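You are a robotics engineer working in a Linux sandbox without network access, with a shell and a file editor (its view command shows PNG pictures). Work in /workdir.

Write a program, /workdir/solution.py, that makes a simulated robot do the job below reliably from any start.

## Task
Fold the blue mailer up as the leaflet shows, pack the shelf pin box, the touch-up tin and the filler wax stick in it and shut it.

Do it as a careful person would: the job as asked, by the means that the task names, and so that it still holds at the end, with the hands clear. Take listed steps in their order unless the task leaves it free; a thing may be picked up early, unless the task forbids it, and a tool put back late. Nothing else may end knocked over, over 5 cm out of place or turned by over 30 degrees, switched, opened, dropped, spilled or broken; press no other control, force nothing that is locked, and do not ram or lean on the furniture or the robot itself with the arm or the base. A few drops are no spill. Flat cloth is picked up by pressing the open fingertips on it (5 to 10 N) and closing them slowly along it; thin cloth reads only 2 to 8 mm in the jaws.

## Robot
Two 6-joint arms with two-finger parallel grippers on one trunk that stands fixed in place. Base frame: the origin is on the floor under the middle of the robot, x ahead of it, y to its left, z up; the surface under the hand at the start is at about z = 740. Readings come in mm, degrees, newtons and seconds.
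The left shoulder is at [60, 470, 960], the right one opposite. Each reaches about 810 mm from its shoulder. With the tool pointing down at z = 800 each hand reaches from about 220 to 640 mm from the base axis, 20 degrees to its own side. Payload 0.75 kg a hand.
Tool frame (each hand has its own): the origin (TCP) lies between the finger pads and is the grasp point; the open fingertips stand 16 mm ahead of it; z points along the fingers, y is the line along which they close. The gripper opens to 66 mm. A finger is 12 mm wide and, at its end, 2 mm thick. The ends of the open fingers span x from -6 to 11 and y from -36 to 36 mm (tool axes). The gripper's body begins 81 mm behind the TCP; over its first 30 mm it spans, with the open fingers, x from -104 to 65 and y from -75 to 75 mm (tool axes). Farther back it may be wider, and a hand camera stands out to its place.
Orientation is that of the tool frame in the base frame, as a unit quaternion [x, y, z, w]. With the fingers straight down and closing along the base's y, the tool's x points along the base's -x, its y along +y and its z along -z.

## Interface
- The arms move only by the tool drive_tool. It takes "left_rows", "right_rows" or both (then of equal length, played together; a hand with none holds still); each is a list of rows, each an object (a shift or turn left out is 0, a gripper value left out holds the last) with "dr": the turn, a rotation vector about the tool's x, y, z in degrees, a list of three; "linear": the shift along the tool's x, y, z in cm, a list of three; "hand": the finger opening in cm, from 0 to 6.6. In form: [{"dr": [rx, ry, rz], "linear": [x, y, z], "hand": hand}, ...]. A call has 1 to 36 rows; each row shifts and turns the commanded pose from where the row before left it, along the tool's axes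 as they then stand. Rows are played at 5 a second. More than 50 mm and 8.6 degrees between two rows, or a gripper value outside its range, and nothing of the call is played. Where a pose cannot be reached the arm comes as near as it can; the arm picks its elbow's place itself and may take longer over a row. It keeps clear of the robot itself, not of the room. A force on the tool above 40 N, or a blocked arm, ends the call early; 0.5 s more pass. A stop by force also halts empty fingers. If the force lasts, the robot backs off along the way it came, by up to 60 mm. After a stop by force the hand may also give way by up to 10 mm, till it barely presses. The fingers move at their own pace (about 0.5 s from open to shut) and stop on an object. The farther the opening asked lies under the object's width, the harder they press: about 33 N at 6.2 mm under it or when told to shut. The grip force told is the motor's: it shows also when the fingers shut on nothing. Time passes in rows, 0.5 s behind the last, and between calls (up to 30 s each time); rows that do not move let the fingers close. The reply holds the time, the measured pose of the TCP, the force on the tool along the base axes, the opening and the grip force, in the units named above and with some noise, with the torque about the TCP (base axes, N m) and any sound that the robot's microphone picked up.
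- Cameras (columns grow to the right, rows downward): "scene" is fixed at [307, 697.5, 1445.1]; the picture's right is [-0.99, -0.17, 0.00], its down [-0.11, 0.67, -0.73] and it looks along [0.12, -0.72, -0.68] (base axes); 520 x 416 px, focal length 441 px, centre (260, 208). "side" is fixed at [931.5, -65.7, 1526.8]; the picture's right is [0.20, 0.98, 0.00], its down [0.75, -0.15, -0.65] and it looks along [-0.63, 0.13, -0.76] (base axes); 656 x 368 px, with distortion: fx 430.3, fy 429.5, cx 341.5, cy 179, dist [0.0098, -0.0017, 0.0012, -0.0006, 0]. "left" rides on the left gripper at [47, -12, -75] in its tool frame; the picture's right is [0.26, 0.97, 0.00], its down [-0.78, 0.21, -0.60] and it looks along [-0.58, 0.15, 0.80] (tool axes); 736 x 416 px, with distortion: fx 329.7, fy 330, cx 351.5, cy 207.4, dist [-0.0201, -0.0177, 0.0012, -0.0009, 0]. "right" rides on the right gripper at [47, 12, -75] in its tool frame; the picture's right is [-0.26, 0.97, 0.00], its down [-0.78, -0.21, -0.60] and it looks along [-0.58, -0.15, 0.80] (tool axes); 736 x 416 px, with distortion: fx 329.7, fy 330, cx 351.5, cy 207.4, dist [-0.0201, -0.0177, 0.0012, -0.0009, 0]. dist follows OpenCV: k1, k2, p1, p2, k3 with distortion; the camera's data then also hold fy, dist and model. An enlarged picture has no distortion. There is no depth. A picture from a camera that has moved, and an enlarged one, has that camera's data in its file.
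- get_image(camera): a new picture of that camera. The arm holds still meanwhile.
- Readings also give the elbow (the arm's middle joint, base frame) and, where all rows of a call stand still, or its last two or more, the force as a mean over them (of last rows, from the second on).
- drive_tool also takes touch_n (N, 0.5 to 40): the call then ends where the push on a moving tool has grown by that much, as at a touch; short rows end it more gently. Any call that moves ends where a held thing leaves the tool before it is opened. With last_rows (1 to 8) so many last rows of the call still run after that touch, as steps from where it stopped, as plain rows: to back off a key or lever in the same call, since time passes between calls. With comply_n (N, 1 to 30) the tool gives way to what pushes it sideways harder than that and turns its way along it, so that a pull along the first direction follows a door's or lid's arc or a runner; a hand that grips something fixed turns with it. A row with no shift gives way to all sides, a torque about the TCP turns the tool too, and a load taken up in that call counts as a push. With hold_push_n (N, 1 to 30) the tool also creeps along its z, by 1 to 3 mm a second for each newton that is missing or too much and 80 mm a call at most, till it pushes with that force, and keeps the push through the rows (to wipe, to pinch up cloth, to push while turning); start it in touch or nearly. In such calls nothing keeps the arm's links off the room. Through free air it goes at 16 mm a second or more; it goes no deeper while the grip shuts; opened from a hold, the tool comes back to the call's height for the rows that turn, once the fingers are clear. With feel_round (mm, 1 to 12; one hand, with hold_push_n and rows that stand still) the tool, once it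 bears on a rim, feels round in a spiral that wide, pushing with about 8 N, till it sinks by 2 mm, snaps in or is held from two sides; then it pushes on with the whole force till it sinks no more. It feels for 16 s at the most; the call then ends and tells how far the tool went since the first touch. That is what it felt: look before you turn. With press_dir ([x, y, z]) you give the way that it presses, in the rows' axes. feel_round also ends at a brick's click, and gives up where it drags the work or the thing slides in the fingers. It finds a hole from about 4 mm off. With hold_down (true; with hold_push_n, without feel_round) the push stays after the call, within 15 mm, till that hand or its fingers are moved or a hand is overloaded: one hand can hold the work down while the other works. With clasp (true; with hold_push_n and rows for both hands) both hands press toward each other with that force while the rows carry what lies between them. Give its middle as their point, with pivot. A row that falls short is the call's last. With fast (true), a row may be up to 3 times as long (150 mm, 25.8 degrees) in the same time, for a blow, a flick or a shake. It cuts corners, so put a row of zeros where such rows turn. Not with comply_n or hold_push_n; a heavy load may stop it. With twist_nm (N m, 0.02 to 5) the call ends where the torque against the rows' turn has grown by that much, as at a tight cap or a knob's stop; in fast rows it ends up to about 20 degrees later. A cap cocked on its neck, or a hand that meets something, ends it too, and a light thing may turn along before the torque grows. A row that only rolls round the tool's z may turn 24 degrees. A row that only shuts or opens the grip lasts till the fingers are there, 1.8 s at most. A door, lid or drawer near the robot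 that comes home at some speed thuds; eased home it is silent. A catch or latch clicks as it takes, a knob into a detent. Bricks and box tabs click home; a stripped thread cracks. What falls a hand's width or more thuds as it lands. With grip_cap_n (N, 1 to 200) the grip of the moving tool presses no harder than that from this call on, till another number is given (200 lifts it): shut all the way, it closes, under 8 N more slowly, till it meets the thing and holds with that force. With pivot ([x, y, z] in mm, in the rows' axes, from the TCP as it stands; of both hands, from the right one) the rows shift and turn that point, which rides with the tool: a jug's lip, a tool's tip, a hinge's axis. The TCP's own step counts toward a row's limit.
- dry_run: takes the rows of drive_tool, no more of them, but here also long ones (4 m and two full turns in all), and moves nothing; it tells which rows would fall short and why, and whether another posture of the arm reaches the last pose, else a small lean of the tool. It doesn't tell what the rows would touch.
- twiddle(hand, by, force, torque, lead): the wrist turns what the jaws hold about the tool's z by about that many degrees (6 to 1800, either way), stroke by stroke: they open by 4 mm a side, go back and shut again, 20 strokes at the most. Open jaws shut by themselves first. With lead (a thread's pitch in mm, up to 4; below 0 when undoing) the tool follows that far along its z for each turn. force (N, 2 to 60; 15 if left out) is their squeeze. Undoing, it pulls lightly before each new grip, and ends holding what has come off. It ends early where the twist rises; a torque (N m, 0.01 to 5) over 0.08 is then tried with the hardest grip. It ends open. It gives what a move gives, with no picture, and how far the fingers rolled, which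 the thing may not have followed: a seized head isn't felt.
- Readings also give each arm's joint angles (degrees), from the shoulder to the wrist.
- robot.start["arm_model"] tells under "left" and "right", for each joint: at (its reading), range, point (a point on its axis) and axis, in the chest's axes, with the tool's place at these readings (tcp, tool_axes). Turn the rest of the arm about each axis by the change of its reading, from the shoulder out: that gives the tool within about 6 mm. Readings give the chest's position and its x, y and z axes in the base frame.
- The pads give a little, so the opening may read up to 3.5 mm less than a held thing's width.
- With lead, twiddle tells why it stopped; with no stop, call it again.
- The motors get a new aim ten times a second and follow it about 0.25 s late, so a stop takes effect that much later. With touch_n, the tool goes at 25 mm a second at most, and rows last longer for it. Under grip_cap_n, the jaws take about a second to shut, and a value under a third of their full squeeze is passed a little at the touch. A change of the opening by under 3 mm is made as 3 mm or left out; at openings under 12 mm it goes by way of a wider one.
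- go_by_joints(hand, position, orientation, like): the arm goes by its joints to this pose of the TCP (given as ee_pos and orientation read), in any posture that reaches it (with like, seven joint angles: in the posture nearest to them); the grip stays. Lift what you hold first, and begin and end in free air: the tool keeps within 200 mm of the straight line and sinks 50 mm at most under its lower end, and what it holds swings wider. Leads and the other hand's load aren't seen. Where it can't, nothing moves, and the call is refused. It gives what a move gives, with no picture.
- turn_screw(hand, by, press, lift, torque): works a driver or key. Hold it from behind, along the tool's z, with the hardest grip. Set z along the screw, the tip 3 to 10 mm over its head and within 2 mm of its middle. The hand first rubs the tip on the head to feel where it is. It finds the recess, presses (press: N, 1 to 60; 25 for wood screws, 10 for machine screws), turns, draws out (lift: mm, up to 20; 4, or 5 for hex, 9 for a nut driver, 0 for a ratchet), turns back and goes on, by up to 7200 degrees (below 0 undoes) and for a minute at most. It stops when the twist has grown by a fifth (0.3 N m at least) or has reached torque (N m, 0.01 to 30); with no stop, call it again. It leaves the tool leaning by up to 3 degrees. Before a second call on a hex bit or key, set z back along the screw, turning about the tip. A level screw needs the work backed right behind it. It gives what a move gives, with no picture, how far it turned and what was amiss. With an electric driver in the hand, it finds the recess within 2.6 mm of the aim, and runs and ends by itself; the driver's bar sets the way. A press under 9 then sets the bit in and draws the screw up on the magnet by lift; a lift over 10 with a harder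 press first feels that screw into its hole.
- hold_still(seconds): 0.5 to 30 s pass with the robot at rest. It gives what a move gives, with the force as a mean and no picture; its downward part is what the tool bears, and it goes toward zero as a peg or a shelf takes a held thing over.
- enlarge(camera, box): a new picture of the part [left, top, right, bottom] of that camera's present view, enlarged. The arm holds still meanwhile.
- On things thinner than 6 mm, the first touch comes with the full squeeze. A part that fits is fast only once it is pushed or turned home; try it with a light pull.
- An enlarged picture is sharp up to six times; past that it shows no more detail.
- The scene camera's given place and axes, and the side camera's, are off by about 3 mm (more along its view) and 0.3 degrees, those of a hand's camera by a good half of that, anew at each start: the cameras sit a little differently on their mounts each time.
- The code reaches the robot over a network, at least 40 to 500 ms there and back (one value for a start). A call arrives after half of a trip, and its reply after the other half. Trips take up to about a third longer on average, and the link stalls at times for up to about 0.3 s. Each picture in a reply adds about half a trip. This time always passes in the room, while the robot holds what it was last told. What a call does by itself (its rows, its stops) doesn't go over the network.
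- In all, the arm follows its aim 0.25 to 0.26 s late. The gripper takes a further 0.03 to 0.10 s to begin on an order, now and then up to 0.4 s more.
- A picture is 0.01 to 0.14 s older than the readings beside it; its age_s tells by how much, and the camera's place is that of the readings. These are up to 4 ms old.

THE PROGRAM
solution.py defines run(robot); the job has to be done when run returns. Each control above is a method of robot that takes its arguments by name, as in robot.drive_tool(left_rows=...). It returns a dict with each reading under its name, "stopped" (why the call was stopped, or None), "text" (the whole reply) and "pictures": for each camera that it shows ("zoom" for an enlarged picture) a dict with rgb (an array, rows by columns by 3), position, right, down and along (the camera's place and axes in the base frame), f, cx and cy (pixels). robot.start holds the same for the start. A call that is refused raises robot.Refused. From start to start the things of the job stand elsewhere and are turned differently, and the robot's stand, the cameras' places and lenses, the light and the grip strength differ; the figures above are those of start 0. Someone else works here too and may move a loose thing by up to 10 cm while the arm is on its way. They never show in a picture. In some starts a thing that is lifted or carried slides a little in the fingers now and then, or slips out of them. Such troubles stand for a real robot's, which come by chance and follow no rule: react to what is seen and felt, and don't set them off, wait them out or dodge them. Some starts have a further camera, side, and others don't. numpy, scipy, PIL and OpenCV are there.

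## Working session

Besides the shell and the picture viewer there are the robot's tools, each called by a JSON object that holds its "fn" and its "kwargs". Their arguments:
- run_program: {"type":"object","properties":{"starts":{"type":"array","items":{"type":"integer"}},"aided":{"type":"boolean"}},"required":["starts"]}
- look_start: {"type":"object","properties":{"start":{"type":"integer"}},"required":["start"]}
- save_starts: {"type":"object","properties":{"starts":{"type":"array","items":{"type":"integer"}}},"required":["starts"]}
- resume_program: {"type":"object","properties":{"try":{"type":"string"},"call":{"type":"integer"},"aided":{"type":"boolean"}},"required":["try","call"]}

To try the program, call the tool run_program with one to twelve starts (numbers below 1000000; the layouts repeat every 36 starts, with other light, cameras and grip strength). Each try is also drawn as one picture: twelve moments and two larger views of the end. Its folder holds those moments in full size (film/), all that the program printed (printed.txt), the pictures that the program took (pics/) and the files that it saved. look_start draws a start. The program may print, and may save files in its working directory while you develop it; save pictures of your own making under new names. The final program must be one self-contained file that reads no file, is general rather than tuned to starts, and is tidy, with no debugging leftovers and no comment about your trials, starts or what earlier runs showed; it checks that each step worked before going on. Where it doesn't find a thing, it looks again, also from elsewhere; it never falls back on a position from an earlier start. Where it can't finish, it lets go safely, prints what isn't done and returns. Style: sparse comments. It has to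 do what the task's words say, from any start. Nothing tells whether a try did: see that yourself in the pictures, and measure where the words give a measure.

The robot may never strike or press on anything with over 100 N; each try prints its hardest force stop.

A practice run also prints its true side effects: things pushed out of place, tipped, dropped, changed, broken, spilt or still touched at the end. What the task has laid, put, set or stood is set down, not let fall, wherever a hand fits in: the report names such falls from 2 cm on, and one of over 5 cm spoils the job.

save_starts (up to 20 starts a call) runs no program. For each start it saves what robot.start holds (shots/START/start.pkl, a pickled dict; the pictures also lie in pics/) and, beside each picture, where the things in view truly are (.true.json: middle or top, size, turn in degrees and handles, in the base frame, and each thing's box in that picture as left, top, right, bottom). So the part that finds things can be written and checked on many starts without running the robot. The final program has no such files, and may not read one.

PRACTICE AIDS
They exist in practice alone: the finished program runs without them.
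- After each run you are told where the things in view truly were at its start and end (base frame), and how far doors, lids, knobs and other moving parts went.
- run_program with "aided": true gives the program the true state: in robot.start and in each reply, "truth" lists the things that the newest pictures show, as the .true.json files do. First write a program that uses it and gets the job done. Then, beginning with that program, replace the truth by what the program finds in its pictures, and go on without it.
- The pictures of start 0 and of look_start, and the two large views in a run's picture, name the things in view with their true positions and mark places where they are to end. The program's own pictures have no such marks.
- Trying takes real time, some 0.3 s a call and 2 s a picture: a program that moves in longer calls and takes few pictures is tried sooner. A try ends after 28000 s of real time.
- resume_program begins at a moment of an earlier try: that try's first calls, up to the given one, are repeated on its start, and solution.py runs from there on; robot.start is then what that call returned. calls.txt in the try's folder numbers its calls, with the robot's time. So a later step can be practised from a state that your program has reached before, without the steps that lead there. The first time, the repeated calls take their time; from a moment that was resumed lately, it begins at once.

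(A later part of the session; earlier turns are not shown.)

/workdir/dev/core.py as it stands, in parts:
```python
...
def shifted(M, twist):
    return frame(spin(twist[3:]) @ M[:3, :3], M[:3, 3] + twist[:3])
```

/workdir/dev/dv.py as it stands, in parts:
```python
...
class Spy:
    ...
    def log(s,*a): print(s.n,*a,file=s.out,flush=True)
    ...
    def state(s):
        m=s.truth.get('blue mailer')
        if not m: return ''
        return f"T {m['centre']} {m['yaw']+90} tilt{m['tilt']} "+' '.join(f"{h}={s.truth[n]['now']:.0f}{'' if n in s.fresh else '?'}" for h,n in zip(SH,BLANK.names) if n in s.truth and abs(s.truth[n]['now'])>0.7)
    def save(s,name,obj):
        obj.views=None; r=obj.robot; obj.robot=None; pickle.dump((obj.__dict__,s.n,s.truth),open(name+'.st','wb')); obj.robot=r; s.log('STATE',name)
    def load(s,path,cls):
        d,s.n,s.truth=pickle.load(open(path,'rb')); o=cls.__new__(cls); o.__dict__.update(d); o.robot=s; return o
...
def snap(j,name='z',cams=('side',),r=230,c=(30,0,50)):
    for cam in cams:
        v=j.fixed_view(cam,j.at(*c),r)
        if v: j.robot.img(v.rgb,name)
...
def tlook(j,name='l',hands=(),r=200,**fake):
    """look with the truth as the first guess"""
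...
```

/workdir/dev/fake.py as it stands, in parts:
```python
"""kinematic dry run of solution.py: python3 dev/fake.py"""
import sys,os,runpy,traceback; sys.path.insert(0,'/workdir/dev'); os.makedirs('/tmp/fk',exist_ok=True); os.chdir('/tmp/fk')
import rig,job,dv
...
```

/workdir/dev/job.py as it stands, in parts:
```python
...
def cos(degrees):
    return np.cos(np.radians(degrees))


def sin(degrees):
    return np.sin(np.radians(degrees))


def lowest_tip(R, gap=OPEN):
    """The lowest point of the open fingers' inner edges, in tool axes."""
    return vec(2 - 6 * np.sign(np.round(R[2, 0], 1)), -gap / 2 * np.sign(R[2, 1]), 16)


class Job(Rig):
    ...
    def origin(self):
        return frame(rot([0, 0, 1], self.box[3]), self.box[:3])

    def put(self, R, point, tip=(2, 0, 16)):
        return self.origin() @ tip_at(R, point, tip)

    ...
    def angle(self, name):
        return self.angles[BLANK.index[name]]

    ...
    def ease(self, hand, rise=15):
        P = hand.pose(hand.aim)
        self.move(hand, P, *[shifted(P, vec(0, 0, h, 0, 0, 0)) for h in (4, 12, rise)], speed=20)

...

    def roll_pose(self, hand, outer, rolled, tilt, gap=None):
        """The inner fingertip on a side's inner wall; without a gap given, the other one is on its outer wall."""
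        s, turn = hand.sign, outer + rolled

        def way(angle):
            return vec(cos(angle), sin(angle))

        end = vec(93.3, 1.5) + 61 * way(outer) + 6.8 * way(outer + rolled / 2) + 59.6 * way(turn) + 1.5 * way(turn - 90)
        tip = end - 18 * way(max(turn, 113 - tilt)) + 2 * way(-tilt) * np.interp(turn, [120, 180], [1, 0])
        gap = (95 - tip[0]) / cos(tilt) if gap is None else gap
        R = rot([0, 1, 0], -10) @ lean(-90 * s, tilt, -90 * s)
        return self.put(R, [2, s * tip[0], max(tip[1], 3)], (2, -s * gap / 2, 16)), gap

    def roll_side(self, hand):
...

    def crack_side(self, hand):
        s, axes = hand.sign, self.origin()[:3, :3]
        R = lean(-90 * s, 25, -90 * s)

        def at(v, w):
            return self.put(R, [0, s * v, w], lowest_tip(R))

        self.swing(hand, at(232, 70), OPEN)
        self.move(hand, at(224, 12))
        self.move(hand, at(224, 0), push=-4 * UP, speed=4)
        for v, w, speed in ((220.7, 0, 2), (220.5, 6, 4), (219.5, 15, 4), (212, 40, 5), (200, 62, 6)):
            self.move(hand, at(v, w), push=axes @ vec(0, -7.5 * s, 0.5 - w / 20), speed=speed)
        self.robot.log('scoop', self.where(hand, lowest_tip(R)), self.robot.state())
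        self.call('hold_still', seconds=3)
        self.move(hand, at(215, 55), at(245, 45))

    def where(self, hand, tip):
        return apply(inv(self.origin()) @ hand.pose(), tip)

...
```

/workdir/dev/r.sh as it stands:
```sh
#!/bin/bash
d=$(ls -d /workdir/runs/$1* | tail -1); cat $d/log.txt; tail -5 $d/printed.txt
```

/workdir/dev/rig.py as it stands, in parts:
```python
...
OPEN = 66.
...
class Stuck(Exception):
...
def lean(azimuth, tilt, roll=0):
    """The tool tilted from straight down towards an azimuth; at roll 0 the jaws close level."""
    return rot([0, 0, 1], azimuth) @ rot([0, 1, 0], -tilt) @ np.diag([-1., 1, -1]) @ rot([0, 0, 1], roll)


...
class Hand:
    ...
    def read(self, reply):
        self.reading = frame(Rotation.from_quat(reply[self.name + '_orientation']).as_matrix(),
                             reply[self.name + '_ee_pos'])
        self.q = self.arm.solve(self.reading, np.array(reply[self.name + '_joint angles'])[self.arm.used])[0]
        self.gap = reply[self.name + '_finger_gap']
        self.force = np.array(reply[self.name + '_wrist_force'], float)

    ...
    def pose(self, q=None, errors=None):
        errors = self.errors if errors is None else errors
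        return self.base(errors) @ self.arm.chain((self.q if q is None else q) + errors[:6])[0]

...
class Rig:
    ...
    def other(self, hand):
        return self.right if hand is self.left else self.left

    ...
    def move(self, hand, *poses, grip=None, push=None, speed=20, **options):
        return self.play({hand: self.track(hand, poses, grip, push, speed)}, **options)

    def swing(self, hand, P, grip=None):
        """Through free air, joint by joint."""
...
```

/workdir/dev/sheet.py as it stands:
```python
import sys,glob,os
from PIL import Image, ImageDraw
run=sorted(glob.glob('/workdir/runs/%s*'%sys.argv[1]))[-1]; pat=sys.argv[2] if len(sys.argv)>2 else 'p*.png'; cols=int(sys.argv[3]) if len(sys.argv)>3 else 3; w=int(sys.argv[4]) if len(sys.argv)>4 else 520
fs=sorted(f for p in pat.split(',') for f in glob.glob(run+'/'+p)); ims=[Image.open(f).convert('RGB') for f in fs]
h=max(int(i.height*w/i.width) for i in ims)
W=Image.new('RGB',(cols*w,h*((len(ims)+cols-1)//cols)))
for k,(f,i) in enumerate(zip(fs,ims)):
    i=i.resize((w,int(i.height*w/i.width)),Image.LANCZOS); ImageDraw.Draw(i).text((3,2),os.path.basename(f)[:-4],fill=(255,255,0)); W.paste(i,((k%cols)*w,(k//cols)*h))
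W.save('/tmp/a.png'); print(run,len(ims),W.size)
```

```bash
cd /workdir; dev/r.sh 034 | sed 's/rfe=-16//; s/rbe=-16//; s/lid=-52?//; s/lw=15?*//; s/tilt0//'; python3 dev/sheet.py 034 'p*_[ord][vo]*.png' 4 480
```

```text
178 LOOK a [341.7   7.  740.   -4.5] 0.91 T [341.0, 5.0, 741.0] -4.0  front=88 back=70 lid=-52 lfe=94 lbe=93   
186 scoop [ -4.2 193.2  60.2] T [341.0, 4.0, 741.0] -5.0  front=88 back=70  lfe=94 lbe=93   
191 LOOK crack [341.8   6.7 740.   -4.6] 0.88 T [341.0, 4.0, 741.0] -5.0  front=88 back=70  lfe=94 lbe=93?   
191 STATE crack
194 roll (14, 21, 42, 0) 0.0 [ 4.3 -1.2 -5. ] T [341.0, 4.0, 741.0] -5.0  front=88 back=70  lfe=94 lbe=93   
195 roll (52, 32, 42, 0) 0.0 [-0.8  0.7 -3.8] T [341.0, 4.0, 741.0] -5.0  front=88 back=70  lfe=94 lbe=93   
196 roll (85, 52, 28, 14) 14.1 [-6.2  5.9  0.8] T [341.0, 4.0, 741.0] -5.0  front=88 back=70  lfe=94 lbe=93   
197 roll (90, 82, 18, 50) 49.5 [-4.7  5.9  1.1] T [341.0, 4.0, 741.0] -5.0  front=88 back=70  lfe=94 lbe=93   
198 roll (90, 110, 13, None) 49.5 [-5.4  6.6  0.6] T [341.0, 4.0, 741.0] -5.0  front=88 back=70  lfe=94 lbe=93   
203 roll (90, 135, 9) 38.5 [-5.   6.3  1.2] T [341.0, 4.0, 741.0] -5.0  front=88 back=70  lfe=94 lbe=93   
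204 roll (90, 162, 4) 22.7 [-4.8  7.1  0.9] T [341.0, 4.0, 741.0] -5.0  front=88 back=70  lfe=94 lbe=93   
205 roll (90, 180, 0) 9.2 [-3.9  7.   1.8] T [341.0, 4.0, 741.0] -5.0  front=88 back=70  lfe=94 lbe=93   
208 squeeze 1.8 [-3.8  5.9  1.2]  T [340.0, 4.0, 742.0] -5.0  front=88 back=70  lfe=91 lbe=93   
213 LOOK roll [341.6   5.9 740.   -4.4] 0.91 T [341.0, 4.0, 742.0] -4.0  front=88 back=70  lfe=91 lbe=93   
213 STATE roll
/workdir/runs/034_start2 7 (1920, 768)
```

View /tmp/a.png

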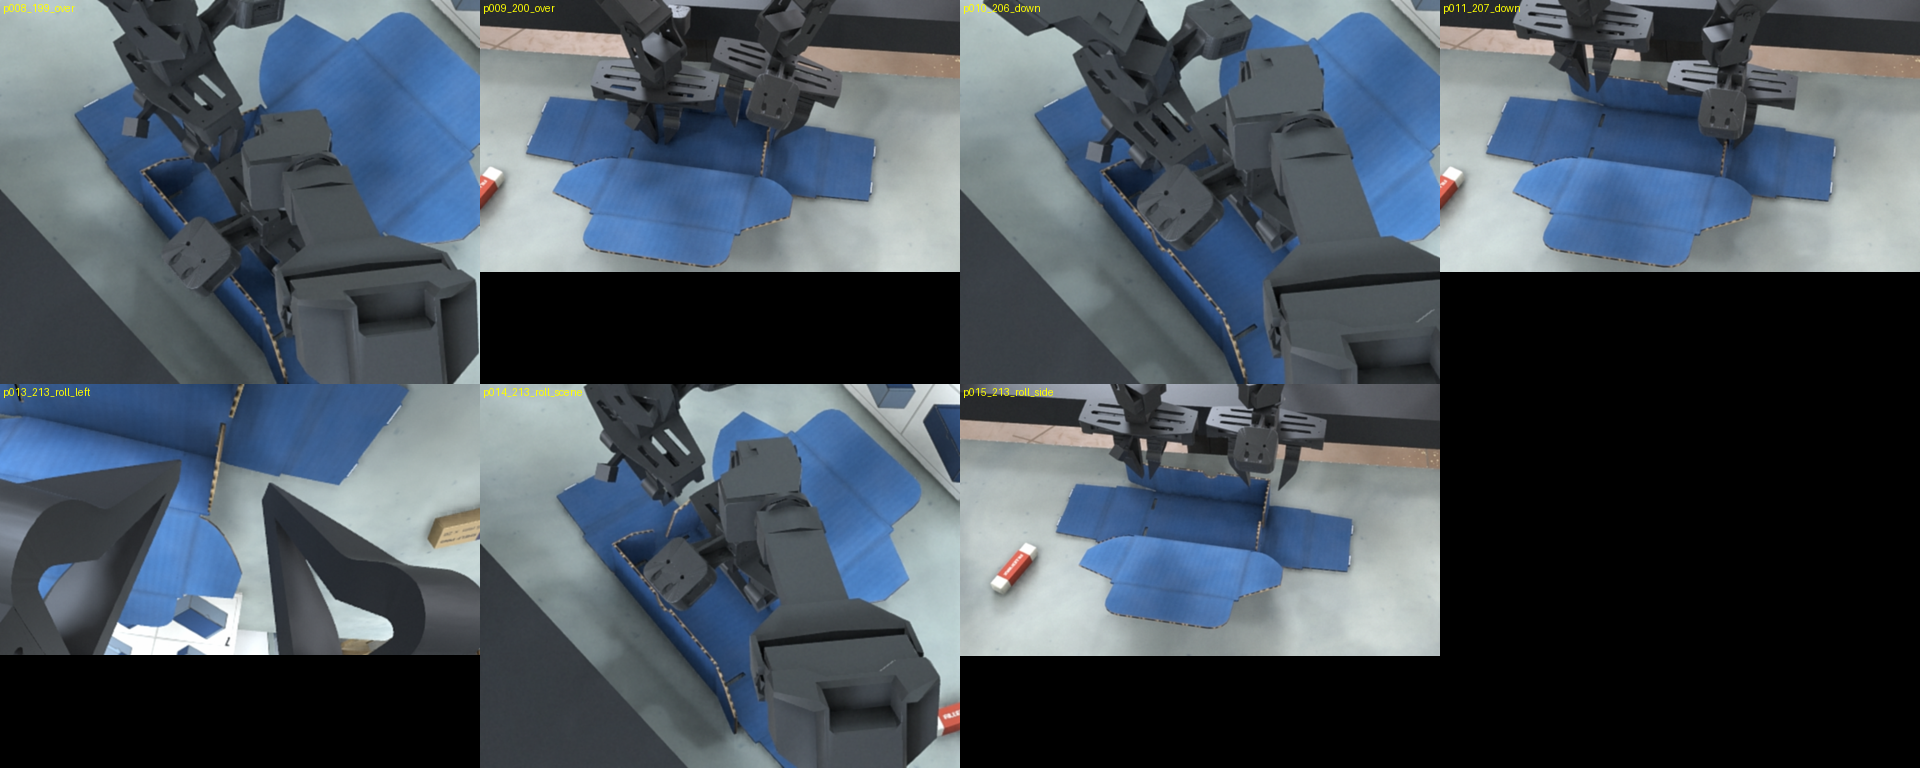

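```bash
cd /workdir; cat > solution.py <<'E'
import sys; sys.path.insert(0,'/workdir/dev')
from dv import *
from job import *
def run(robot):
    spy=Spy(robot); j=spy.load('/workdir/runs/030_start2/wall.st',Job)
    L,Rr=j.left,j.right
    tlook(j,'a')
    for tilt,F in ((25,7.5),(25,7.5),(10,7.5),(10,10),(35,10)):
        R=lean(-90,tilt,-90); tip=lowest_tip(R); ax=j.origin()[:3,:3]
        j.swing(L,j.put(R,[0,232,70],tip),OPEN)
        def step(v,w,f,speed=4):
            j.move(L,j.put(R,[0,v,w],tip),push=ax@vec(*f),speed=speed)
            t=spy.truth; a=np.cumsum([t['left '+n]['now'] for n in ('outer','top','inner')]); l=vec(61,6.8,59.6)
            spy.log(v,w,j.where(L,tip),L.force,np.diff(np.r_[0,a]),'end',vec(93.3+l@cos(a)+1.5*sin(a[2]),l@sin(a)),(L.q-L.aim)*10)
        spy.log('VARIANT',tilt,F)
        step(224,12,(0,0,0),20); step(224,0,(0,0,-4))
        for v,w,speed in ((220.7, 0, 2), (220.5, 6, 4), (219.5, 15, 4), (218,21,5),(216,27,5),(212, 40, 5)):
            step(v,w,(0,-F,0.5-w/20),speed)
            ok=spy.truth['left top']['now']+spy.truth['left outer']['now']>3
            if w>10 and not ok: break
        if ok: return
        step(235,40,(0,0,0),20)
E
python3 dev/fake.py 2>&1 | tail -3
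```

```text
left [ 23.  11. 113.  13.  30. -38.] [ 45.  28. 125.  70.  44.  26.] step 6.7
```

{"fn": "resume_program", "kwargs": {"try": "030_start2", "call": 176, "aided": true}}

```text
start 2: the program ran to its end; ended at 449 s after 26 calls; force stops 0; side effects: sp box is still touched; sp box left inner is still touched; picture: runs/035_start2/film.png
truly, at the start (base frame, mm): blue mailer middle [355.0, 51.0, 741.0], turned -98.0 degrees; shelf pin box middle [428.0, 408.0, 749.0], turned -58.0 degrees; blue mailer inside top [359.0, 51.0, 743.0], turned -98.0 degrees; touch-up tin middle [602.0, 251.0, 749.0], turned -122.0 degrees; filler wax stick middle [445.0, -258.0, 748.0], turned -22.0 degrees; blue mailer right outer wall middle [338.0, -71.0, 741.0], turned to -0.0 degrees (shut 90.0, open 0.0); blue mailer right wall top middle [333.0, -105.0, 741.0], turned to 0.0 degrees (shut 90.0, open 0.0); blue mailer right back ear middle [421.0, -73.0, 741.0], turned to 0.0 degrees (shut 90.0, open 0.0); blue mailer right front ear middle [257.0, -50.0, 741.0], turned to -0.0 degrees (shut 90.0, open 0.0); blue mailer right inner wall middle [328.0, -138.0, 741.0], turned to 0.0 degrees (shut 90.0, open 0.0); blue mailer left inner wall middle [381.0, 241.0, 741.0], turned to 0.0 degrees (shut 90.0, open 0.0); blue mailer back wall middle [439.0, 40.0, 741.0], turned to -0.0 degrees (shut 90.0, open 0.0); blue mailer left wall top middle [376.0, 208.0, 741.0], turned to 0.0 degrees (shut 90.0, open 0.0); blue mailer front wall middle [271.0, 63.0, 741.0], turned to 0.0 degrees (shut 90.0, open 0.0); blue mailer right lid wing middle [506.0, -75.0, 741.0], turned to 0.0 degrees (shut 90.0, open 0.0); blue mailer left outer wall middle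 [372.0, 174.0, 741.0], turned to -0.0 degrees (shut 90.0, open 0.0)
truly, at the end (base frame, mm): blue mailer middle [341.0, 4.0, 741.0], turned -95.0 degrees; shelf pin box middle [428.0, 408.0, 749.0], turned -58.0 degrees; blue mailer inside top [345.0, 4.0, 743.0], turned -95.0 degrees; touch-up tin middle [602.0, 251.0, 749.0], turned -122.0 degrees; filler wax stick middle [445.0, -258.0, 748.0], turned -22.0 degrees; blue mailer left inner wall middle [356.0, 188.0, 766.0], turned to 14.8 degrees (shut 90.0, open 0.0); blue mailer left wall top middle [354.0, 161.0, 747.0], turned to 17.0 degrees (shut 90.0, open 0.0); blue mailer right outer wall middle [331.0, -120.0, 742.0], turned to 0.0 degrees (shut 90.0, open 0.0); blue mailer front wall middle [286.0, 8.0, 772.0], turned to 88.5 degrees (shut 90.0, open 0.0); blue mailer left outer wall middle [351.0, 127.0, 744.0], turned to 3.9 degrees (shut 90.0, open 0.0); blue mailer back wall middle [405.0, -1.0, 770.0], turned to 70.4 degrees (shut 90.0, open 0.0); blue mailer right front ear middle [271.0, -103.0, 770.0], turned to -15.6 degrees (shut 90.0, open 0.0); blue mailer right back ear middle [401.0, -114.0, 767.0], turned to -16.3 degrees (shut 90.0, open 0.0); blue mailer left front ear middle [317.0, 94.0, 771.0], turned to 94.0 degrees (shut 90.0, open 0.0); blue mailer left back ear middle [389.0, 89.0, 777.0], turned to 93.2 degrees (shut 90.0, open 0.0); blue mailer right wall top middle [328.0, -153.0, 742.0], turned to 0.1 degrees (shut 90.0, open 0.0)
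truly, parts that move: blue mailer right outer wall turns from 90 (shut) to 0 (open) degrees: -0 at the start, -0 to -0 on the way, 0 at the end; blue mailer right wall top turns from 90 (shut) to 0 (open) degrees: 0 at the start, 0 to 0.1 on the way, 0.1 at the end; blue mailer right back ear turns from 90 (shut) to 0 (open) degrees: 0 at the start, -16.3 to 0 on the way, -16.3 at the end; blue mailer right front ear turns from 90 (shut) to 0 (open) degrees: -0 at the start, -15.6 to -0 on the way, -15.6 at the end; blue mailer right inner wall turns from 90 (shut) to 0 (open) degrees: 0 at the start, 0 to 0.1 on the way, 0.1 at the end; blue mailer left inner wall turns from 90 (shut) to 0 (open) degrees: 0 at the start, -0.1 to 14.8 on the way, 14.8 at the end; blue mailer back wall turns from 90 (shut) to 0 (open) degrees: -0 at the start, -0 to 70.4 on the way, 70.4 at the end; blue mailer left wall top turns from 90 (shut) to 0 (open) degrees: 0 at the start, -0.2 to 17 on the way, 17 at the end
```

```bash
cd /workdir; dev/r.sh 035 | cut -c1-150
```

```text
178 LOOK a [341.7   7.  740.   -4.5] 0.91 T [341.0, 5.0, 741.0] -4.0 tilt0 front=88 back=70 lid=-52 lfe=94 lbe=93 lw=15? rfe=-16 rbe=-16
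179 VARIANT 25 7.5
180 224 12 [ -1.6 225.5  12.8] [-1.6  2.7  2.4] [ 0.4  0.1 -0.1] end [220.7   0.9] [-0.2 -2.4  1.1 -8.6  3.3  8.8]
181 224 0 [ -2.5 224.5  -0.7] [-1.9  2.6  5.5] [ 0.4  0.1 -0.1] end [220.7   0.9] [ 2.3 -0.2  1.3 -7.7  0.5  9.3]
182 220.7 0 [  1.1 220.6   1.6] [-4.8 13.4  2.8] [ 0.7  0.1 -0.1] end [220.7   1.6] [  2.2  -1.4  -4.2 -16.2   1.   21.7]
183 220.5 6 [  0.7 219.9   5.4] [ 0.1  9.3 -4.4] [0.8 1.6 1.6] end [220.6   5.3] [ 1.   2.4 -3.8 -5.6  1.4  4.5]
184 219.5 15 [  0.9 218.4  14.9] [ 0.9  8.  -4.6] [-0.   6.8  7. ] end [219.3  15. ] [ 1.2  1.9 -3.9 -3.7  1.1  6.8]
185 218 21 [ -2.7 211.2  22.3] [-1.2 -0.4 -4.3] [ 0.2 -0.2  0. ] end [220.7   0.2] [ 8.9 -0.1 -2.4  4.5  1.6  4.2]
186 235 40 [ -2.1 235.4  38. ] [ 5.2 -3.  -4.2] [ 0.2 -0.2  0. ] end [220.7   0.2] [ 1.6  1.7  2.  -1.6 -1.5  4. ]
187 VARIANT 25 7.5
188 224 12 [ -2.4 224.3  13.1] [-2.5  2.   2.5] [ 0.2 -0.2  0. ] end [220.7   0.2] [ 1.1 -2.5  1.1 -6.4  4.2  8.4]
189 224 0 [ -1.7 224.8  -0.5] [0.  2.5 5.4] [ 0.2 -0.2  0. ] end [220.7   0.2] [ 2.5 -0.7  1.4 -9.6 -1.5  9.7]
190 220.7 0 [ -0.3 220.2   0.9] [-7.  12.2  2.5] [ 0.4 -0.1  0. ] end [220.7   0.8] [ 2.7 -1.5 -0.9 -8.  -1.  13.9]
191 220.5 6 [ -0.4 219.4   6.2] [-0.1  8.8 -4.1] [0.3 2.5 2.6] end [220.6   6.3] [ 2.2  0.6 -2.6 -6.3  2.3  7.9]
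192 219.5 15 [ -2.2 212.   17.3] [ 0.   1.4 -6.5] [-0.   0.6  0.7] end [220.7   1.4] [10.  -0.7 -4.9 -0.7  3.6  9.5]
193 235 40 [ -1.8 235.3  39.5] [ 6.2 -3.6 -3.7] [-0.   0.6  0.7] end [220.7   1.4] [ 1.5 -1.2  3.1 -1.1 -1.8  1.4]
194 VARIANT 10 7.5
195 224 12 [ -0.5 223.1  14.8] [-0.2  0.8  3.2] [-0.   0.6  0.7] end [220.7   1.4] [ 2.  -4.6  0.9 -2.2  1.8  3.8]
196 224 0 [ -2.8 225.2  -1.1] [1.9 0.6 5. ] [-0.   0.6  0.7] end [220.7   1.4] [ 1.6 -0.3  4.1 -1.9 -0.6  1. ]
197 220.7 0 [ -2.1 219.9   0.9] [-8.7 13.7  2.1] [0.4 0.7 0.7] end [220.7   2.4] [ 2.2 -1.8  1.1 -0.3  2.   7.8]
198 220.5 6 [ -2.  219.8   3.9] [-1.9  9.2 -5.1] [1.8 0.7 0.7] end [220.7   5.5] [ 3.4  4.6 -3.  -5.   3.9  9.5]
199 219.5 15 [ -1.7 218.5  13.7] [-1.1  8.4 -5.1] [1.9 5.2 5. ] end [219.6  15.4] [ 2.1  3.1 -2.2 -0.2  3.   6.7]
200 218 21 [ -1.8 217.   20.4] [-0.5  8.6 -4.1] [1.3 8.8 8.7] end [217.9  21.8] [ 2.6  1.5 -1.2 -1.3  2.5  7.1]
201 216 27 [ -1.9 214.6  26.1] [-1.2  8.5 -3.7] [ 0.6 12.5 12.4] end [215.4  27.8] [ 2.7  1.8 -0.9  0.4  1.3  5.9]
202 212 40 [ -1.8 209.   39.3] [-0.4  5.9 -4.1] [ 3.8 16.9 14.8] end [209.9  41.1] [ 4.9  1.3 -0.6 -0.2 -1.5  6.4]
```

```bash
cd /workdir
python3 - <<'E'
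s=open('dev/job.py').read()
s=s.replace("""        R = lean(-90 * s, 25, -90 * s)

        def at(v, w):""","""        R = lean(-90 * s, 8, -90 * s)

        def at(v, w):""")
s=s.replace("""        for v, w, speed in ((220.7, 0, 2), (220.5, 6, 4), (219.5, 15, 4), (212, 40, 5), (200, 62, 6)):
            self.move(hand, at(v, w), push=axes @ vec(0, -7.5 * s, 0.5 - w / 20), speed=speed)
""","""        self.move(hand, at(220.7, 0), push=axes @ vec(0, -8 * s, -3), speed=2)
        for v, w in ((220.5, 6), (219.5, 15), (212, 40), (200, 62)):
            self.move(hand, at(v, w), push=axes @ vec(0, -7 * s, 0.5 - w / 20), speed=5)
""")
open('dev/job.py','w').write(s)
E
cat > solution.py <<'E'
import sys; sys.path.insert(0,'/workdir/dev')
from dv import *
from job import *
def run(robot):
    spy=Spy(robot); j=spy.load('/workdir/runs/030_start2/wall.st',Job)
    L,Rr=j.left,j.right
    tlook(j,'a')
    j.crack_side(L); tlook(j,'crack',[L],left_top=9)
    if j.angle('left top')<3: return
    spy.save('crack',j)
    j.roll_side(L); tlook(j,'roll',[L])
    spy.save('roll',j)
E
python3 dev/fake.py
```

```text
left [ 14.  12.  92. -10.  26. -78.] [ 55.  35. 134.  98.  57.  60.] step 19.6
right [  55.   31.   79.    3.   54. -121.] [  57.   45.   84.    3.   63. -119.] step 2.9
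```

{"fn": "resume_program", "kwargs": {"try": "030_start2", "call": 176, "aided": true}}

```text
start 2: the program crashed; ended at 459 s after 32 calls; force stops 1, the hardest at 51 N; side effects: sp box left inner is still touched; picture: runs/036_start2/film.png
truly, at the start (base frame, mm): blue mailer middle [355.0, 51.0, 741.0], turned -98.0 degrees; shelf pin box middle [428.0, 408.0, 749.0], turned -58.0 degrees; blue mailer inside top [359.0, 51.0, 743.0], turned -98.0 degrees; touch-up tin middle [602.0, 251.0, 749.0], turned -122.0 degrees; filler wax stick middle [445.0, -258.0, 748.0], turned -22.0 degrees; blue mailer right outer wall middle [338.0, -71.0, 741.0], turned to -0.0 degrees (shut 90.0, open 0.0); blue mailer right wall top middle [333.0, -105.0, 741.0], turned to 0.0 degrees (shut 90.0, open 0.0); blue mailer right back ear middle [421.0, -73.0, 741.0], turned to 0.0 degrees (shut 90.0, open 0.0); blue mailer right front ear middle [257.0, -50.0, 741.0], turned to -0.0 degrees (shut 90.0, open 0.0); blue mailer right inner wall middle [328.0, -138.0, 741.0], turned to 0.0 degrees (shut 90.0, open 0.0); blue mailer left inner wall middle [381.0, 241.0, 741.0], turned to 0.0 degrees (shut 90.0, open 0.0); blue mailer back wall middle [439.0, 40.0, 741.0], turned to -0.0 degrees (shut 90.0, open 0.0); blue mailer left wall top middle [376.0, 208.0, 741.0], turned to 0.0 degrees (shut 90.0, open 0.0); blue mailer front wall middle [271.0, 63.0, 741.0], turned to 0.0 degrees (shut 90.0, open 0.0); blue mailer right lid wing middle [506.0, -75.0, 741.0], turned to 0.0 degrees (shut 90.0, open 0.0); blue mailer left outer wall middle [372.0, 174.0, 741.0], turned to -0.0 degrees (shut 90.0, open 0.0)
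truly, at the end (base frame, mm): blue mailer middle [348.0, -14.0, 741.0], turned -95.0 degrees; shelf pin box middle [428.0, 408.0, 749.0], turned -58.0 degrees; blue mailer inside top [352.0, -15.0, 743.0], turned -95.0 degrees; touch-up tin middle [602.0, 251.0, 749.0], turned -122.0 degrees; filler wax stick middle [445.0, -258.0, 748.0], turned -22.0 degrees; blue mailer left wall top middle [356.0, 75.0, 804.0], turned to 68.6 degrees (shut 90.0, open 0.0); blue mailer left inner wall middle [353.0, 42.0, 808.0], turned to 15.2 degrees (shut 90.0, open 0.0); blue mailer left outer wall middle [356.0, 78.0, 772.0], turned to 90.7 degrees (shut 90.0, open 0.0); blue mailer left back ear middle [397.0, 66.0, 777.0], turned to 103.3 degrees (shut 90.0, open 0.0); blue mailer left front ear middle [324.0, 74.0, 771.0], turned to 101.0 degrees (shut 90.0, open 0.0); blue mailer right front ear middle [276.0, -121.0, 770.0], turned to -15.6 degrees (shut 90.0, open 0.0); blue mailer front wall middle [293.0, -9.0, 772.0], turned to 88.1 degrees (shut 90.0, open 0.0); blue mailer back wall middle [411.0, -20.0, 771.0], turned to 71.2 degrees (shut 90.0, open 0.0); blue mailer left lid wing middle [478.0, 78.0, 822.0], turned to 14.8 degrees (shut 90.0, open 0.0); blue mailer right back ear middle [407.0, -133.0, 767.0], turned to -16.3 degrees (shut 90.0, open 0.0); blue mailer right outer wall middle [336.0, -138.0, 742.0], turned to 0.0 degrees (shut 90.0, open 0.0)
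truly, parts that move: blue mailer right outer wall turns from 90 (shut) to 0 (open) degrees: -0 at the start, -0 to -0 on the way, 0 at the end; blue mailer right wall top turns from 90 (shut) to 0 (open) degrees: 0 at the start, 0 to 0.1 on the way, 0.1 at the end; blue mailer right back ear turns from 90 (shut) to 0 (open) degrees: 0 at the start, -16.3 to 0 on the way, -16.3 at the end; blue mailer right front ear turns from 90 (shut) to 0 (open) degrees: -0 at the start, -15.6 to -0 on the way, -15.6 at the end; blue mailer right inner wall turns from 90 (shut) to 0 (open) degrees: 0 at the start, 0 to 0.1 on the way, 0.1 at the end; blue mailer left inner wall turns from 90 (shut) to 0 (open) degrees: 0 at the start, -0.5 to 23.8 on the way, 15.2 at the end; blue mailer back wall turns from 90 (shut) to 0 (open) degrees: -0 at the start, -0 to 71.2 on the way, 71.2 at the end; blue mailer left wall top turns from 90 (shut) to 0 (open) degrees: 0 at the start, 0 to 69.6 on the way, 68.6 at the end
Traceback (most recent call last):
  File "solution.py", line 11, in run
    j.roll_side(L); tlook(j,'roll',[L])
    ~~~~~~~~~~~^^^
  File "/workdir/dev/job.py", line 276, in roll_side
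    self.move(hand, *[poses[-1]] * 5, grip=0)
    ~~~~~~~~~^^^^^^^^^^^^^^^^^^^^^^^^^^^^^^^^
  File "/workdir/dev/rig.py", line 185, in move
    return self.play({hand: self.track(hand, poses, grip, push, speed)}, **options)
           ~~~~~~~~~^^^^^^^^^^^^^^^^^^^^^^^^^^^^^^^^^^^^^^^^^^^^^^^^^^^^^^^^^^^^^^^
  File "/workdir/dev/rig.py", line 163, in play
    raise Stuck(why)
rig.Stuck: stopped in row 1 (left hand): the force on the tool passed its limit at 51 N (the readings are from after the stop); the commanded pose is now the measured one
```

```bash
cd /workdir; dev/r.sh 036 | sed 's/rfe=-16//; s/rbe=-16//; s/lid=-52?//; s/lw=15?*//; s/tilt0//'; python3 dev/sheet.py 036 'p*_[ord][vo]*.png' 4 480
```

```text
178 LOOK a [341.7   7.  740.   -4.5] 0.91 T [341.0, 5.0, 741.0] -4.0  front=88 back=70 lid=-52 lfe=94 lbe=93   
186 scoop [ -1.6 196.   60.5] T [341.0, 4.0, 741.0] -5.0  front=88 back=70  lfe=94 lbe=93  lo=11 lt=26 li=14  
191 LOOK crack [341.7   6.7 740.   -4.6] 0.89 T [341.0, 4.0, 741.0] -5.0  front=88 back=70  lfe=94 lbe=93  lt=10  
191 STATE crack
194 roll (14, 21, 42, 0) 0.0 [ 2.7  3.9 -4.6] T [341.0, 4.0, 741.0] -5.0  front=88 back=70  lfe=94 lbe=93  lo=1 lt=24 li=9  
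195 roll (52, 32, 42, 0) 0.0 [ 1.1  3.2 -4.4] T [341.0, 4.0, 741.0] -5.0  front=88 back=70  lfe=94 lbe=93  lo=43 lt=37 li=10  
196 roll (85, 52, 28, 14) 14.1 [-5.7  6.5  2.9] T [341.0, 4.0, 741.0] -5.0  front=88 back=70  lfe=94 lbe=93  lo=90 lt=30 li=7  
197 roll (90, 82, 18, 50) 49.7 [-6.5  7.1  4.4] T [341.0, 4.0, 741.0] -5.0  front=88 back=70  lfe=94 lbe=95  lo=89 lt=61 li=13  
198 roll (90, 110, 13, None) 49.9 [-14.3  17.1  25.5] T [341.0, 4.0, 741.0] -5.0  front=88 back=71  lfe=116 lbe=102  lo=91 lt=62 li=14  
203 roll (90, 135, 9) 38.7 [-11.6  14.   29.7] T [345.0, -4.0, 741.0] -5.0  front=88 back=71  lfe=111 lbe=104  lo=91 lt=67 li=12  
204 roll (90, 162, 4) 24.0 [-9.8 10.8 32.4] T [346.0, -9.0, 741.0] -5.0  front=88 back=71  lfe=112 lbe=105  lo=91 lt=70 li=14  
205 roll (90, 180, 0) 12.8 [-7.7  8.1 32. ] T [347.0, -12.0, 741.0] -5.0  front=88 back=71  lfe=106 lbe=104  lo=91 lt=67 li=24  
208 NOTE drive_tool stopped in row 1 (left hand): the force on the tool passed its limit at 51 N (the readings are from after the stop); the commanded pose is now the measured one {'stops so far': '1, the hardest at 51 N'}
    return self.play({hand: self.track(hand, poses, grip, push, speed)}, **options)
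           ~~~~~~~~~^^^^^^^^^^^^^^^^^^^^^^^^^^^^^^^^^^^^^^^^^^^^^^^^^^^^^^^^^^^^^^^
  File "/workdir/dev/rig.py", line 163, in play
    raise Stuck(why)
rig.Stuck: stopped in row 1 (left hand): the force on the tool passed its limit at 51 N (the readings are from after the stop); the commanded pose is now the measured one
/workdir/runs/036_start2 4 (1920, 384)
```

```bash
cd /workdir; python3 dev/sheet.py 036 'p*_[od][vo]*.png' 2 800
```

```text
/workdir/runs/036_start2 4 (1600, 1280)
```

View /tmp/a.png

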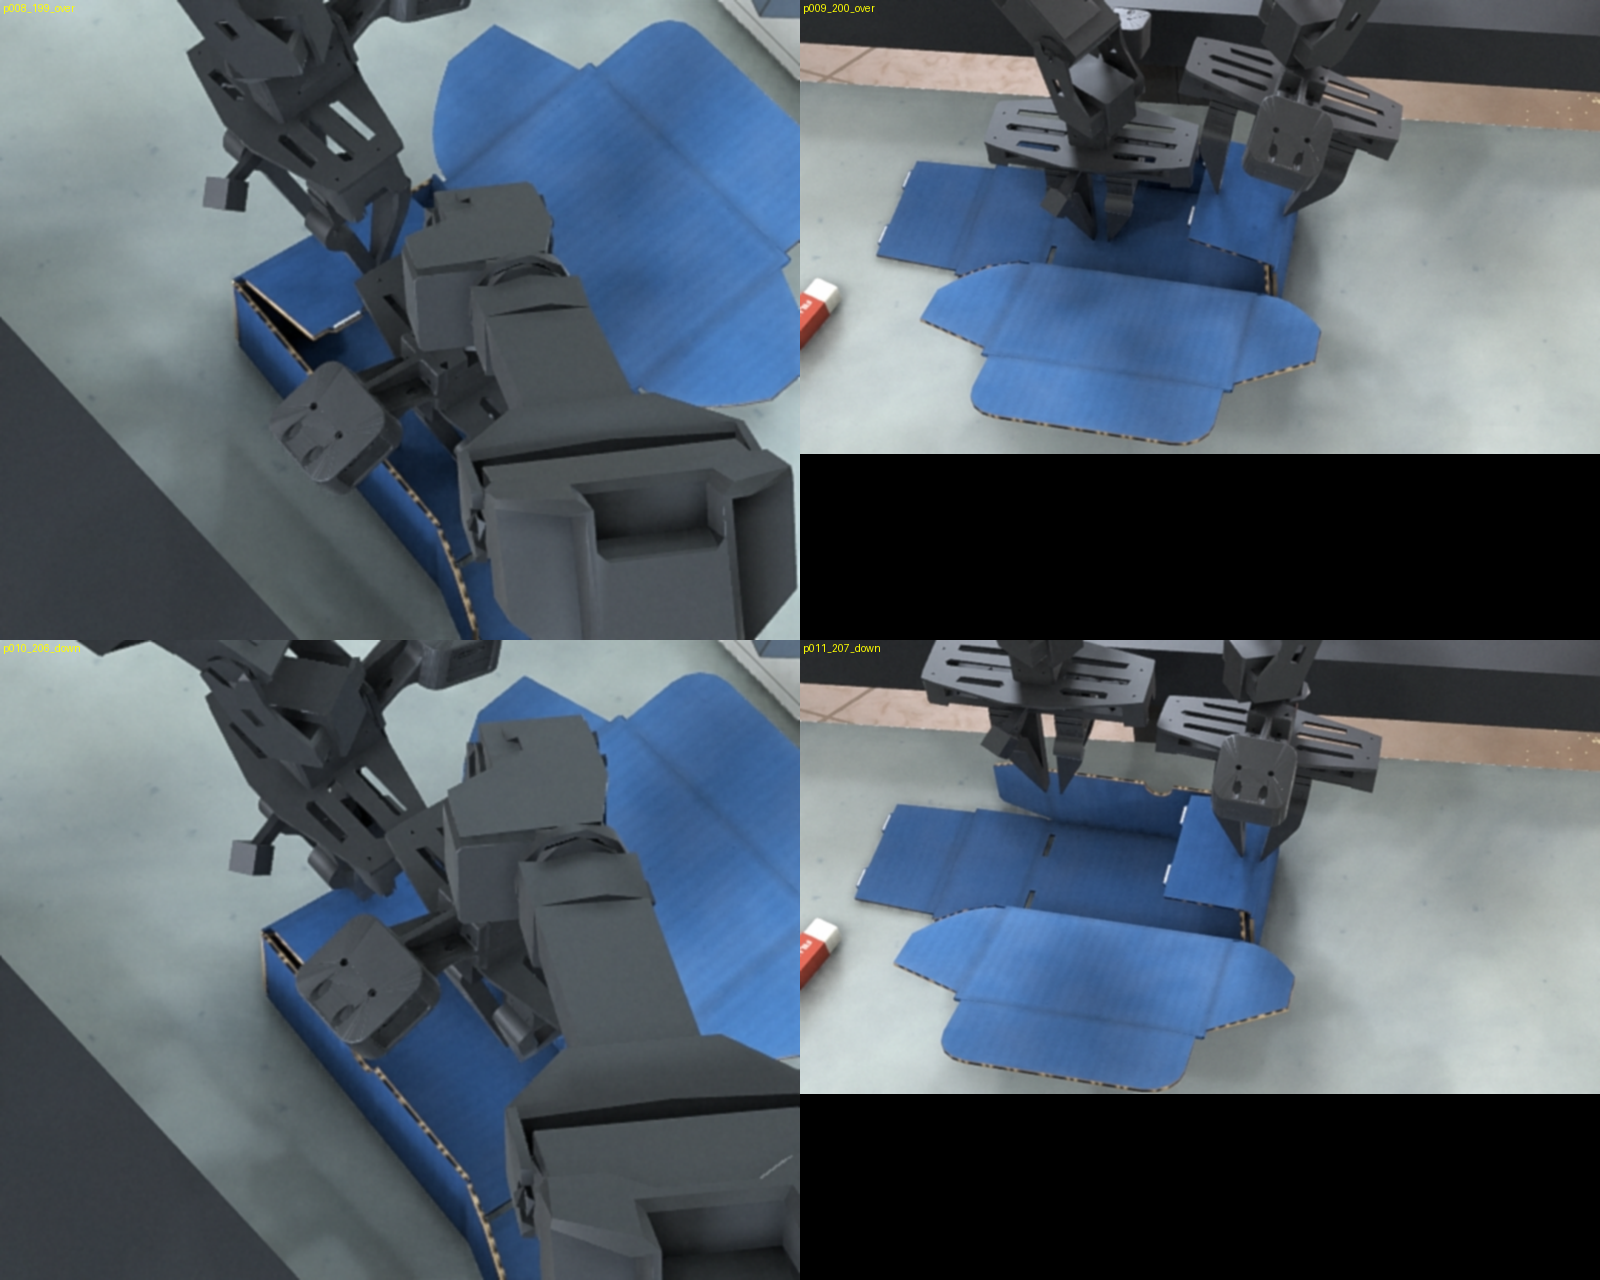

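```bash
cd /workdir; python3 - <<'E'
s=open('dev/job.py').read()
a=s.index("    def roll_pose"); b=s.index("    def crack_side")
s=s[:a]+'''    def roll_pose(self, hand, outer, rolled, tilt, outside):
        """One fingertip on a side's inner wall, the other at the given distance from the box's middle."""
        s, turn = hand.sign, outer + rolled

        def way(angle):
            return vec(cos(angle), sin(angle))

        end = vec(93.3, 1.5) + 61 * way(outer) + 6.8 * way(outer + min(0.75 * rolled, 90)) + 59.6 * way(turn) + 1.5 * way(turn - 90)
        tip = end - 18 * way(max(turn, 113 - tilt)) + 2 * way(-tilt) * np.interp(turn, [120, 180], [1, 0])
        gap = max(outside - tip[0], 0) / cos(tilt)
        R = rot([0, 1, 0], -10) @ lean(-90 * s, tilt, -90 * s)
        return self.put(R, [2, s * tip[0], max(tip[1], 3)], (2, -s * gap / 2, 16)), gap

    def roll_side(self, hand):
        s, holder = hand.sign, self.other(hand)
        lift = [(1, 15, 42, 0), (12, 23, 42, 0), (30, 30, 42, 0), (50, 35, 42, 0), (70, 40, 36, 0), (85, 52, 30, 108),
                (90, 68, 26, 106), (90, 82, 24, 104), (90, 95, 20, 101), (90, 110, 16, 97)]
        poses, gaps = zip(*[self.roll_pose(hand, *stage) for stage in lift])
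        aside = np.r_[self.origin()[:3, 1] * s, 0, 0, 0]
        self.move(hand, *[shifted(poses[0], 30 * aside + vec(0, 0, 30, 0, 0, 0))] * 3, grip=0)
        self.move(hand, shifted(poses[0], 18 * aside), speed=12)
        for a, b in ((0, 6), (6, 8), (8, 9), (9, 10)):
            self.move(hand, *poses[a:b], grip=gaps[a:b], speed=10)
            self.robot.log('roll', lift[b - 1], hand.gap, hand.force, self.robot.state())
        self.snap('over')
        self.ease(holder, 30)
        self.move(holder, shifted(holder.pose(holder.aim), vec(0, 0, 70, 0, 0, 0) - 30 * aside))
        down = [(90, 120, 12, 96), (90, 135, 9, 95), (90, 150, 6, 95), (90, 162, 4, 95), (90, 172, 2, 95), (90, 180, 0, 95)]
        poses, gaps = zip(*[self.roll_pose(hand, *stage) for stage in down])
        for k in range(6):
            self.move(hand, poses[k], grip=[gaps[k]], speed=6)
            self.robot.log('roll', down[k], hand.gap, hand.force, self.robot.state())
            if hand.force[2] > 22:
                raise Stuck('blocked')
        self.snap('down')
        self.move(hand, *[poses[-1]] * 5, grip=0)
        self.robot.log('squeeze', hand.gap, hand.force, self.heard, self.robot.state())
        self.move(hand, *[poses[-1]] * 3, grip=40)
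        self.move(hand, shifted(poses[-1], vec(0, 0, 90, 0, 0, 0)))

'''+s[b:]
open('dev/job.py','w').write(s)
E
cat > solution.py <<'E'
import sys; sys.path.insert(0,'/workdir/dev')
from dv import *
from job import *
def run(robot):
    spy=Spy(robot); j=spy.load('/workdir/runs/036_start2/crack.st',Job)
    L,Rr=j.left,j.right
    try: j.roll_side(L)
    except Stuck as e: spy.log(e)
    tlook(j,'roll',[L])
    spy.save('roll',j)
E
python3 dev/fake.py
```

```text
left [ 14.  17.  91. -10.  25. -76.] [ 55.  36. 132.  95.  57.  59.] step 18.8
right [  55.   31.   79.    3.   54. -121.] [  57.   45.   84.    3.   63. -119.] step 2.9
```

{"fn": "resume_program", "kwargs": {"try": "036_start2", "call": 191, "aided": true}}

```text
start 2: the program ran to its end; ended at 467 s after 25 calls; force stops 0; side effects: none; picture: runs/037_start2/film.png
truly, at the start (base frame, mm): blue mailer middle [355.0, 51.0, 741.0], turned -98.0 degrees; shelf pin box middle [428.0, 408.0, 749.0], turned -58.0 degrees; blue mailer inside top [359.0, 51.0, 743.0], turned -98.0 degrees; touch-up tin middle [602.0, 251.0, 749.0], turned -122.0 degrees; filler wax stick middle [445.0, -258.0, 748.0], turned -22.0 degrees; blue mailer right outer wall middle [338.0, -71.0, 741.0], turned to -0.0 degrees (shut 90.0, open 0.0); blue mailer right wall top middle [333.0, -105.0, 741.0], turned to 0.0 degrees (shut 90.0, open 0.0); blue mailer right back ear middle [421.0, -73.0, 741.0], turned to 0.0 degrees (shut 90.0, open 0.0); blue mailer right front ear middle [257.0, -50.0, 741.0], turned to -0.0 degrees (shut 90.0, open 0.0); blue mailer right inner wall middle [328.0, -138.0, 741.0], turned to 0.0 degrees (shut 90.0, open 0.0); blue mailer left inner wall middle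 [381.0, 241.0, 741.0], turned to 0.0 degrees (shut 90.0, open 0.0); blue mailer back wall middle [439.0, 40.0, 741.0], turned to -0.0 degrees (shut 90.0, open 0.0); blue mailer left wall top middle [376.0, 208.0, 741.0], turned to 0.0 degrees (shut 90.0, open 0.0); blue mailer front wall middle [271.0, 63.0, 741.0], turned to 0.0 degrees (shut 90.0, open 0.0); blue mailer right lid wing middle [506.0, -75.0, 741.0], turned to 0.0 degrees (shut 90.0, open 0.0); blue mailer left outer wall middle [372.0, 174.0, 741.0], turned to -0.0 degrees (shut 90.0, open 0.0)
truly, at the end (base frame, mm): blue mailer middle [319.0, -5.0, 771.0], turned -91.0 degrees; shelf pin box middle [428.0, 408.0, 749.0], turned -58.0 degrees; blue mailer inside top [323.0, -5.0, 770.0], turned -91.0 degrees; touch-up tin middle [602.0, 251.0, 749.0], turned -122.0 degrees; filler wax stick middle [445.0, -258.0, 748.0], turned -22.0 degrees; blue mailer left inner wall middle [356.0, 102.0, 828.0], turned to 66.1 degrees (shut 90.0, open 0.0); blue mailer right front ear middle [279.0, -116.0, 829.0], turned to -15.6 degrees (shut 90.0, open 0.0); blue mailer left wall top middle [347.0, 127.0, 812.0], turned to 32.5 degrees (shut 90.0, open 0.0); blue mailer left front ear middle [309.0, 85.0, 810.0], turned to 93.1 degrees (shut 90.0, open 0.0); blue mailer front wall middle [287.0, -3.0, 825.0], turned to 88.4 degrees (shut 90.0, open 0.0); blue mailer left outer wall middle [333.0, 108.0, 789.0], turned to 51.5 degrees (shut 90.0, open 0.0); blue mailer right outer wall middle [317.0, -129.0, 774.0], turned to 0.7 degrees (shut 90.0, open 0.0); blue mailer left back ear middle [374.0, 86.0, 778.0], turned to 85.6 degrees (shut 90.0, open 0.0); blue mailer right back ear middle [389.0,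 -120.0, 761.0], turned to -12.2 degrees (shut 90.0, open 0.0); blue mailer right wall top middle [317.0, -163.0, 775.0], turned to 0.3 degrees (shut 90.0, open 0.0); blue mailer back wall middle [389.0, -6.0, 763.0], turned to 70.5 degrees (shut 90.0, open 0.0)
truly, parts that move: blue mailer right outer wall turns from 90 (shut) to 0 (open) degrees: -0 at the start, -0 to 0.7 on the way, 0.7 at the end; blue mailer right wall top turns from 90 (shut) to 0 (open) degrees: 0 at the start, 0 to 0.3 on the way, 0.3 at the end; blue mailer right back ear turns from 90 (shut) to 0 (open) degrees: 0 at the start, -16.3 to 0 on the way, -12.2 at the end; blue mailer right front ear turns from 90 (shut) to 0 (open) degrees: -0 at the start, -15.6 to -0 on the way, -15.6 at the end; blue mailer right inner wall turns from 90 (shut) to 0 (open) degrees: 0 at the start, 0 to 0.1 on the way, 0.1 at the end; blue mailer left inner wall turns from 90 (shut) to 0 (open) degrees: 0 at the start, -0.5 to 114.9 on the way, 66.1 at the end; blue mailer back wall turns from 90 (shut) to 0 (open) degrees: -0 at the start, -0 to 71.7 on the way, 70.5 at the end; blue mailer left wall top turns from 90 (shut) to 0 (open) degrees: 0 at the start, 0 to 66.6 on the way, 32.5 at the end
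```

```bash
cd /workdir; dev/r.sh 037 | sed 's/rfe=-16//; s/rbe=-16//; s/lid=-52?//; s/lw=15?*//; s/tilt0//'; python3 dev/sheet.py 037 'p*_roll*.png' 3 600
```

```text
194 roll (85, 52, 30, 108) 48.0 [-3.9  4.9  2.9] T [341.0, 4.0, 741.0] -5.0  front=88 back=70  lfe=94 lbe=93  lo=90 lt=32 li=8  
195 roll (90, 82, 24, 104) 62.3 [-4.2  6.2  3.6] T [341.0, 4.0, 741.0] -5.0  front=88 back=70  lfe=94 lbe=98  lo=90 lt=61 li=15  
196 roll (90, 95, 20, 101) 59.4 [-5.2  6.1  3.2] T [341.0, 4.0, 741.0] -5.0  front=88 back=70  lfe=94 lbe=99  lo=90 lt=67 li=24  
197 roll (90, 110, 16, 97) 51.7 [-4.7  7.5  5. ] T [341.0, 4.0, 741.0] -5.0  front=88 back=71  lfe=94 lbe=100  lo=90 lt=60 li=46  
202 roll (90, 120, 12, 96) 48.8 [-4.5  6.4  3.9] T [341.0, 4.0, 741.0] -5.0  front=88 back=71  lfe=94 lbe=98  lo=90 lt=56 li=60  
203 roll (90, 135, 9, 95) 39.8 [-4.6  6.1  4.2] T [340.0, 0.0, 741.0] -5.0  front=88 back=71  lfe=94 lbe=94  lo=90 lt=50 li=83  
204 NOTE drive_tool stopped in row 2 (left hand): the held thing left the tool; the commanded pose is now the measured one {}
205 roll (90, 150, 6, 95) 31.0 [ 1.3 -4.5  3.8] T [340.0, -1.0, 741.0] -5.0  front=88 back=71  lfe=94 lbe=89  lo=89 lt=42 li=102  
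206 roll (90, 162, 4, 95) 26.0 [-4.9  7.9  2.1] T [342.0, 1.0, 743.0] -5.0 tilt1 front=88 back=71  lfe=94 lbe=89  lo=89 lt=39 li=110  rbe=-15
207 roll (90, 172, 2, 95) 23.1 [-4.3  6.6  2.4] T [342.0, 3.0, 742.0] -5.0  front=88 back=71  lfe=94 lbe=89  lo=90 lt=39 li=114  rbe=-15
208 roll (90, 180, 0, 95) 22.4 [-5.6  7.1  2.8] T [342.0, 5.0, 742.0] -5.0 tilt1 front=88 back=71  lfe=93 lbe=89  lo=90 lt=40 li=115  rbe=-15
211 squeeze 22.4 [-3.6  6.3  2.1]  T [342.0, 5.0, 742.0] -5.0 tilt1 front=88 back=72  lfe=93 lbe=89  lo=90 lt=41 li=114  rbe=-15
216 LOOK roll [316.5  -3.2 740.   -1.3] 0.05 T [319.0, -5.0, 771.0] -1.0 tilt31 front=88 back=70  lfe=93 lbe=86  lo=52 lt=32 li=66  rbe=-12
216 STATE roll
/workdir/runs/037_start2 3 (1800, 480)
```

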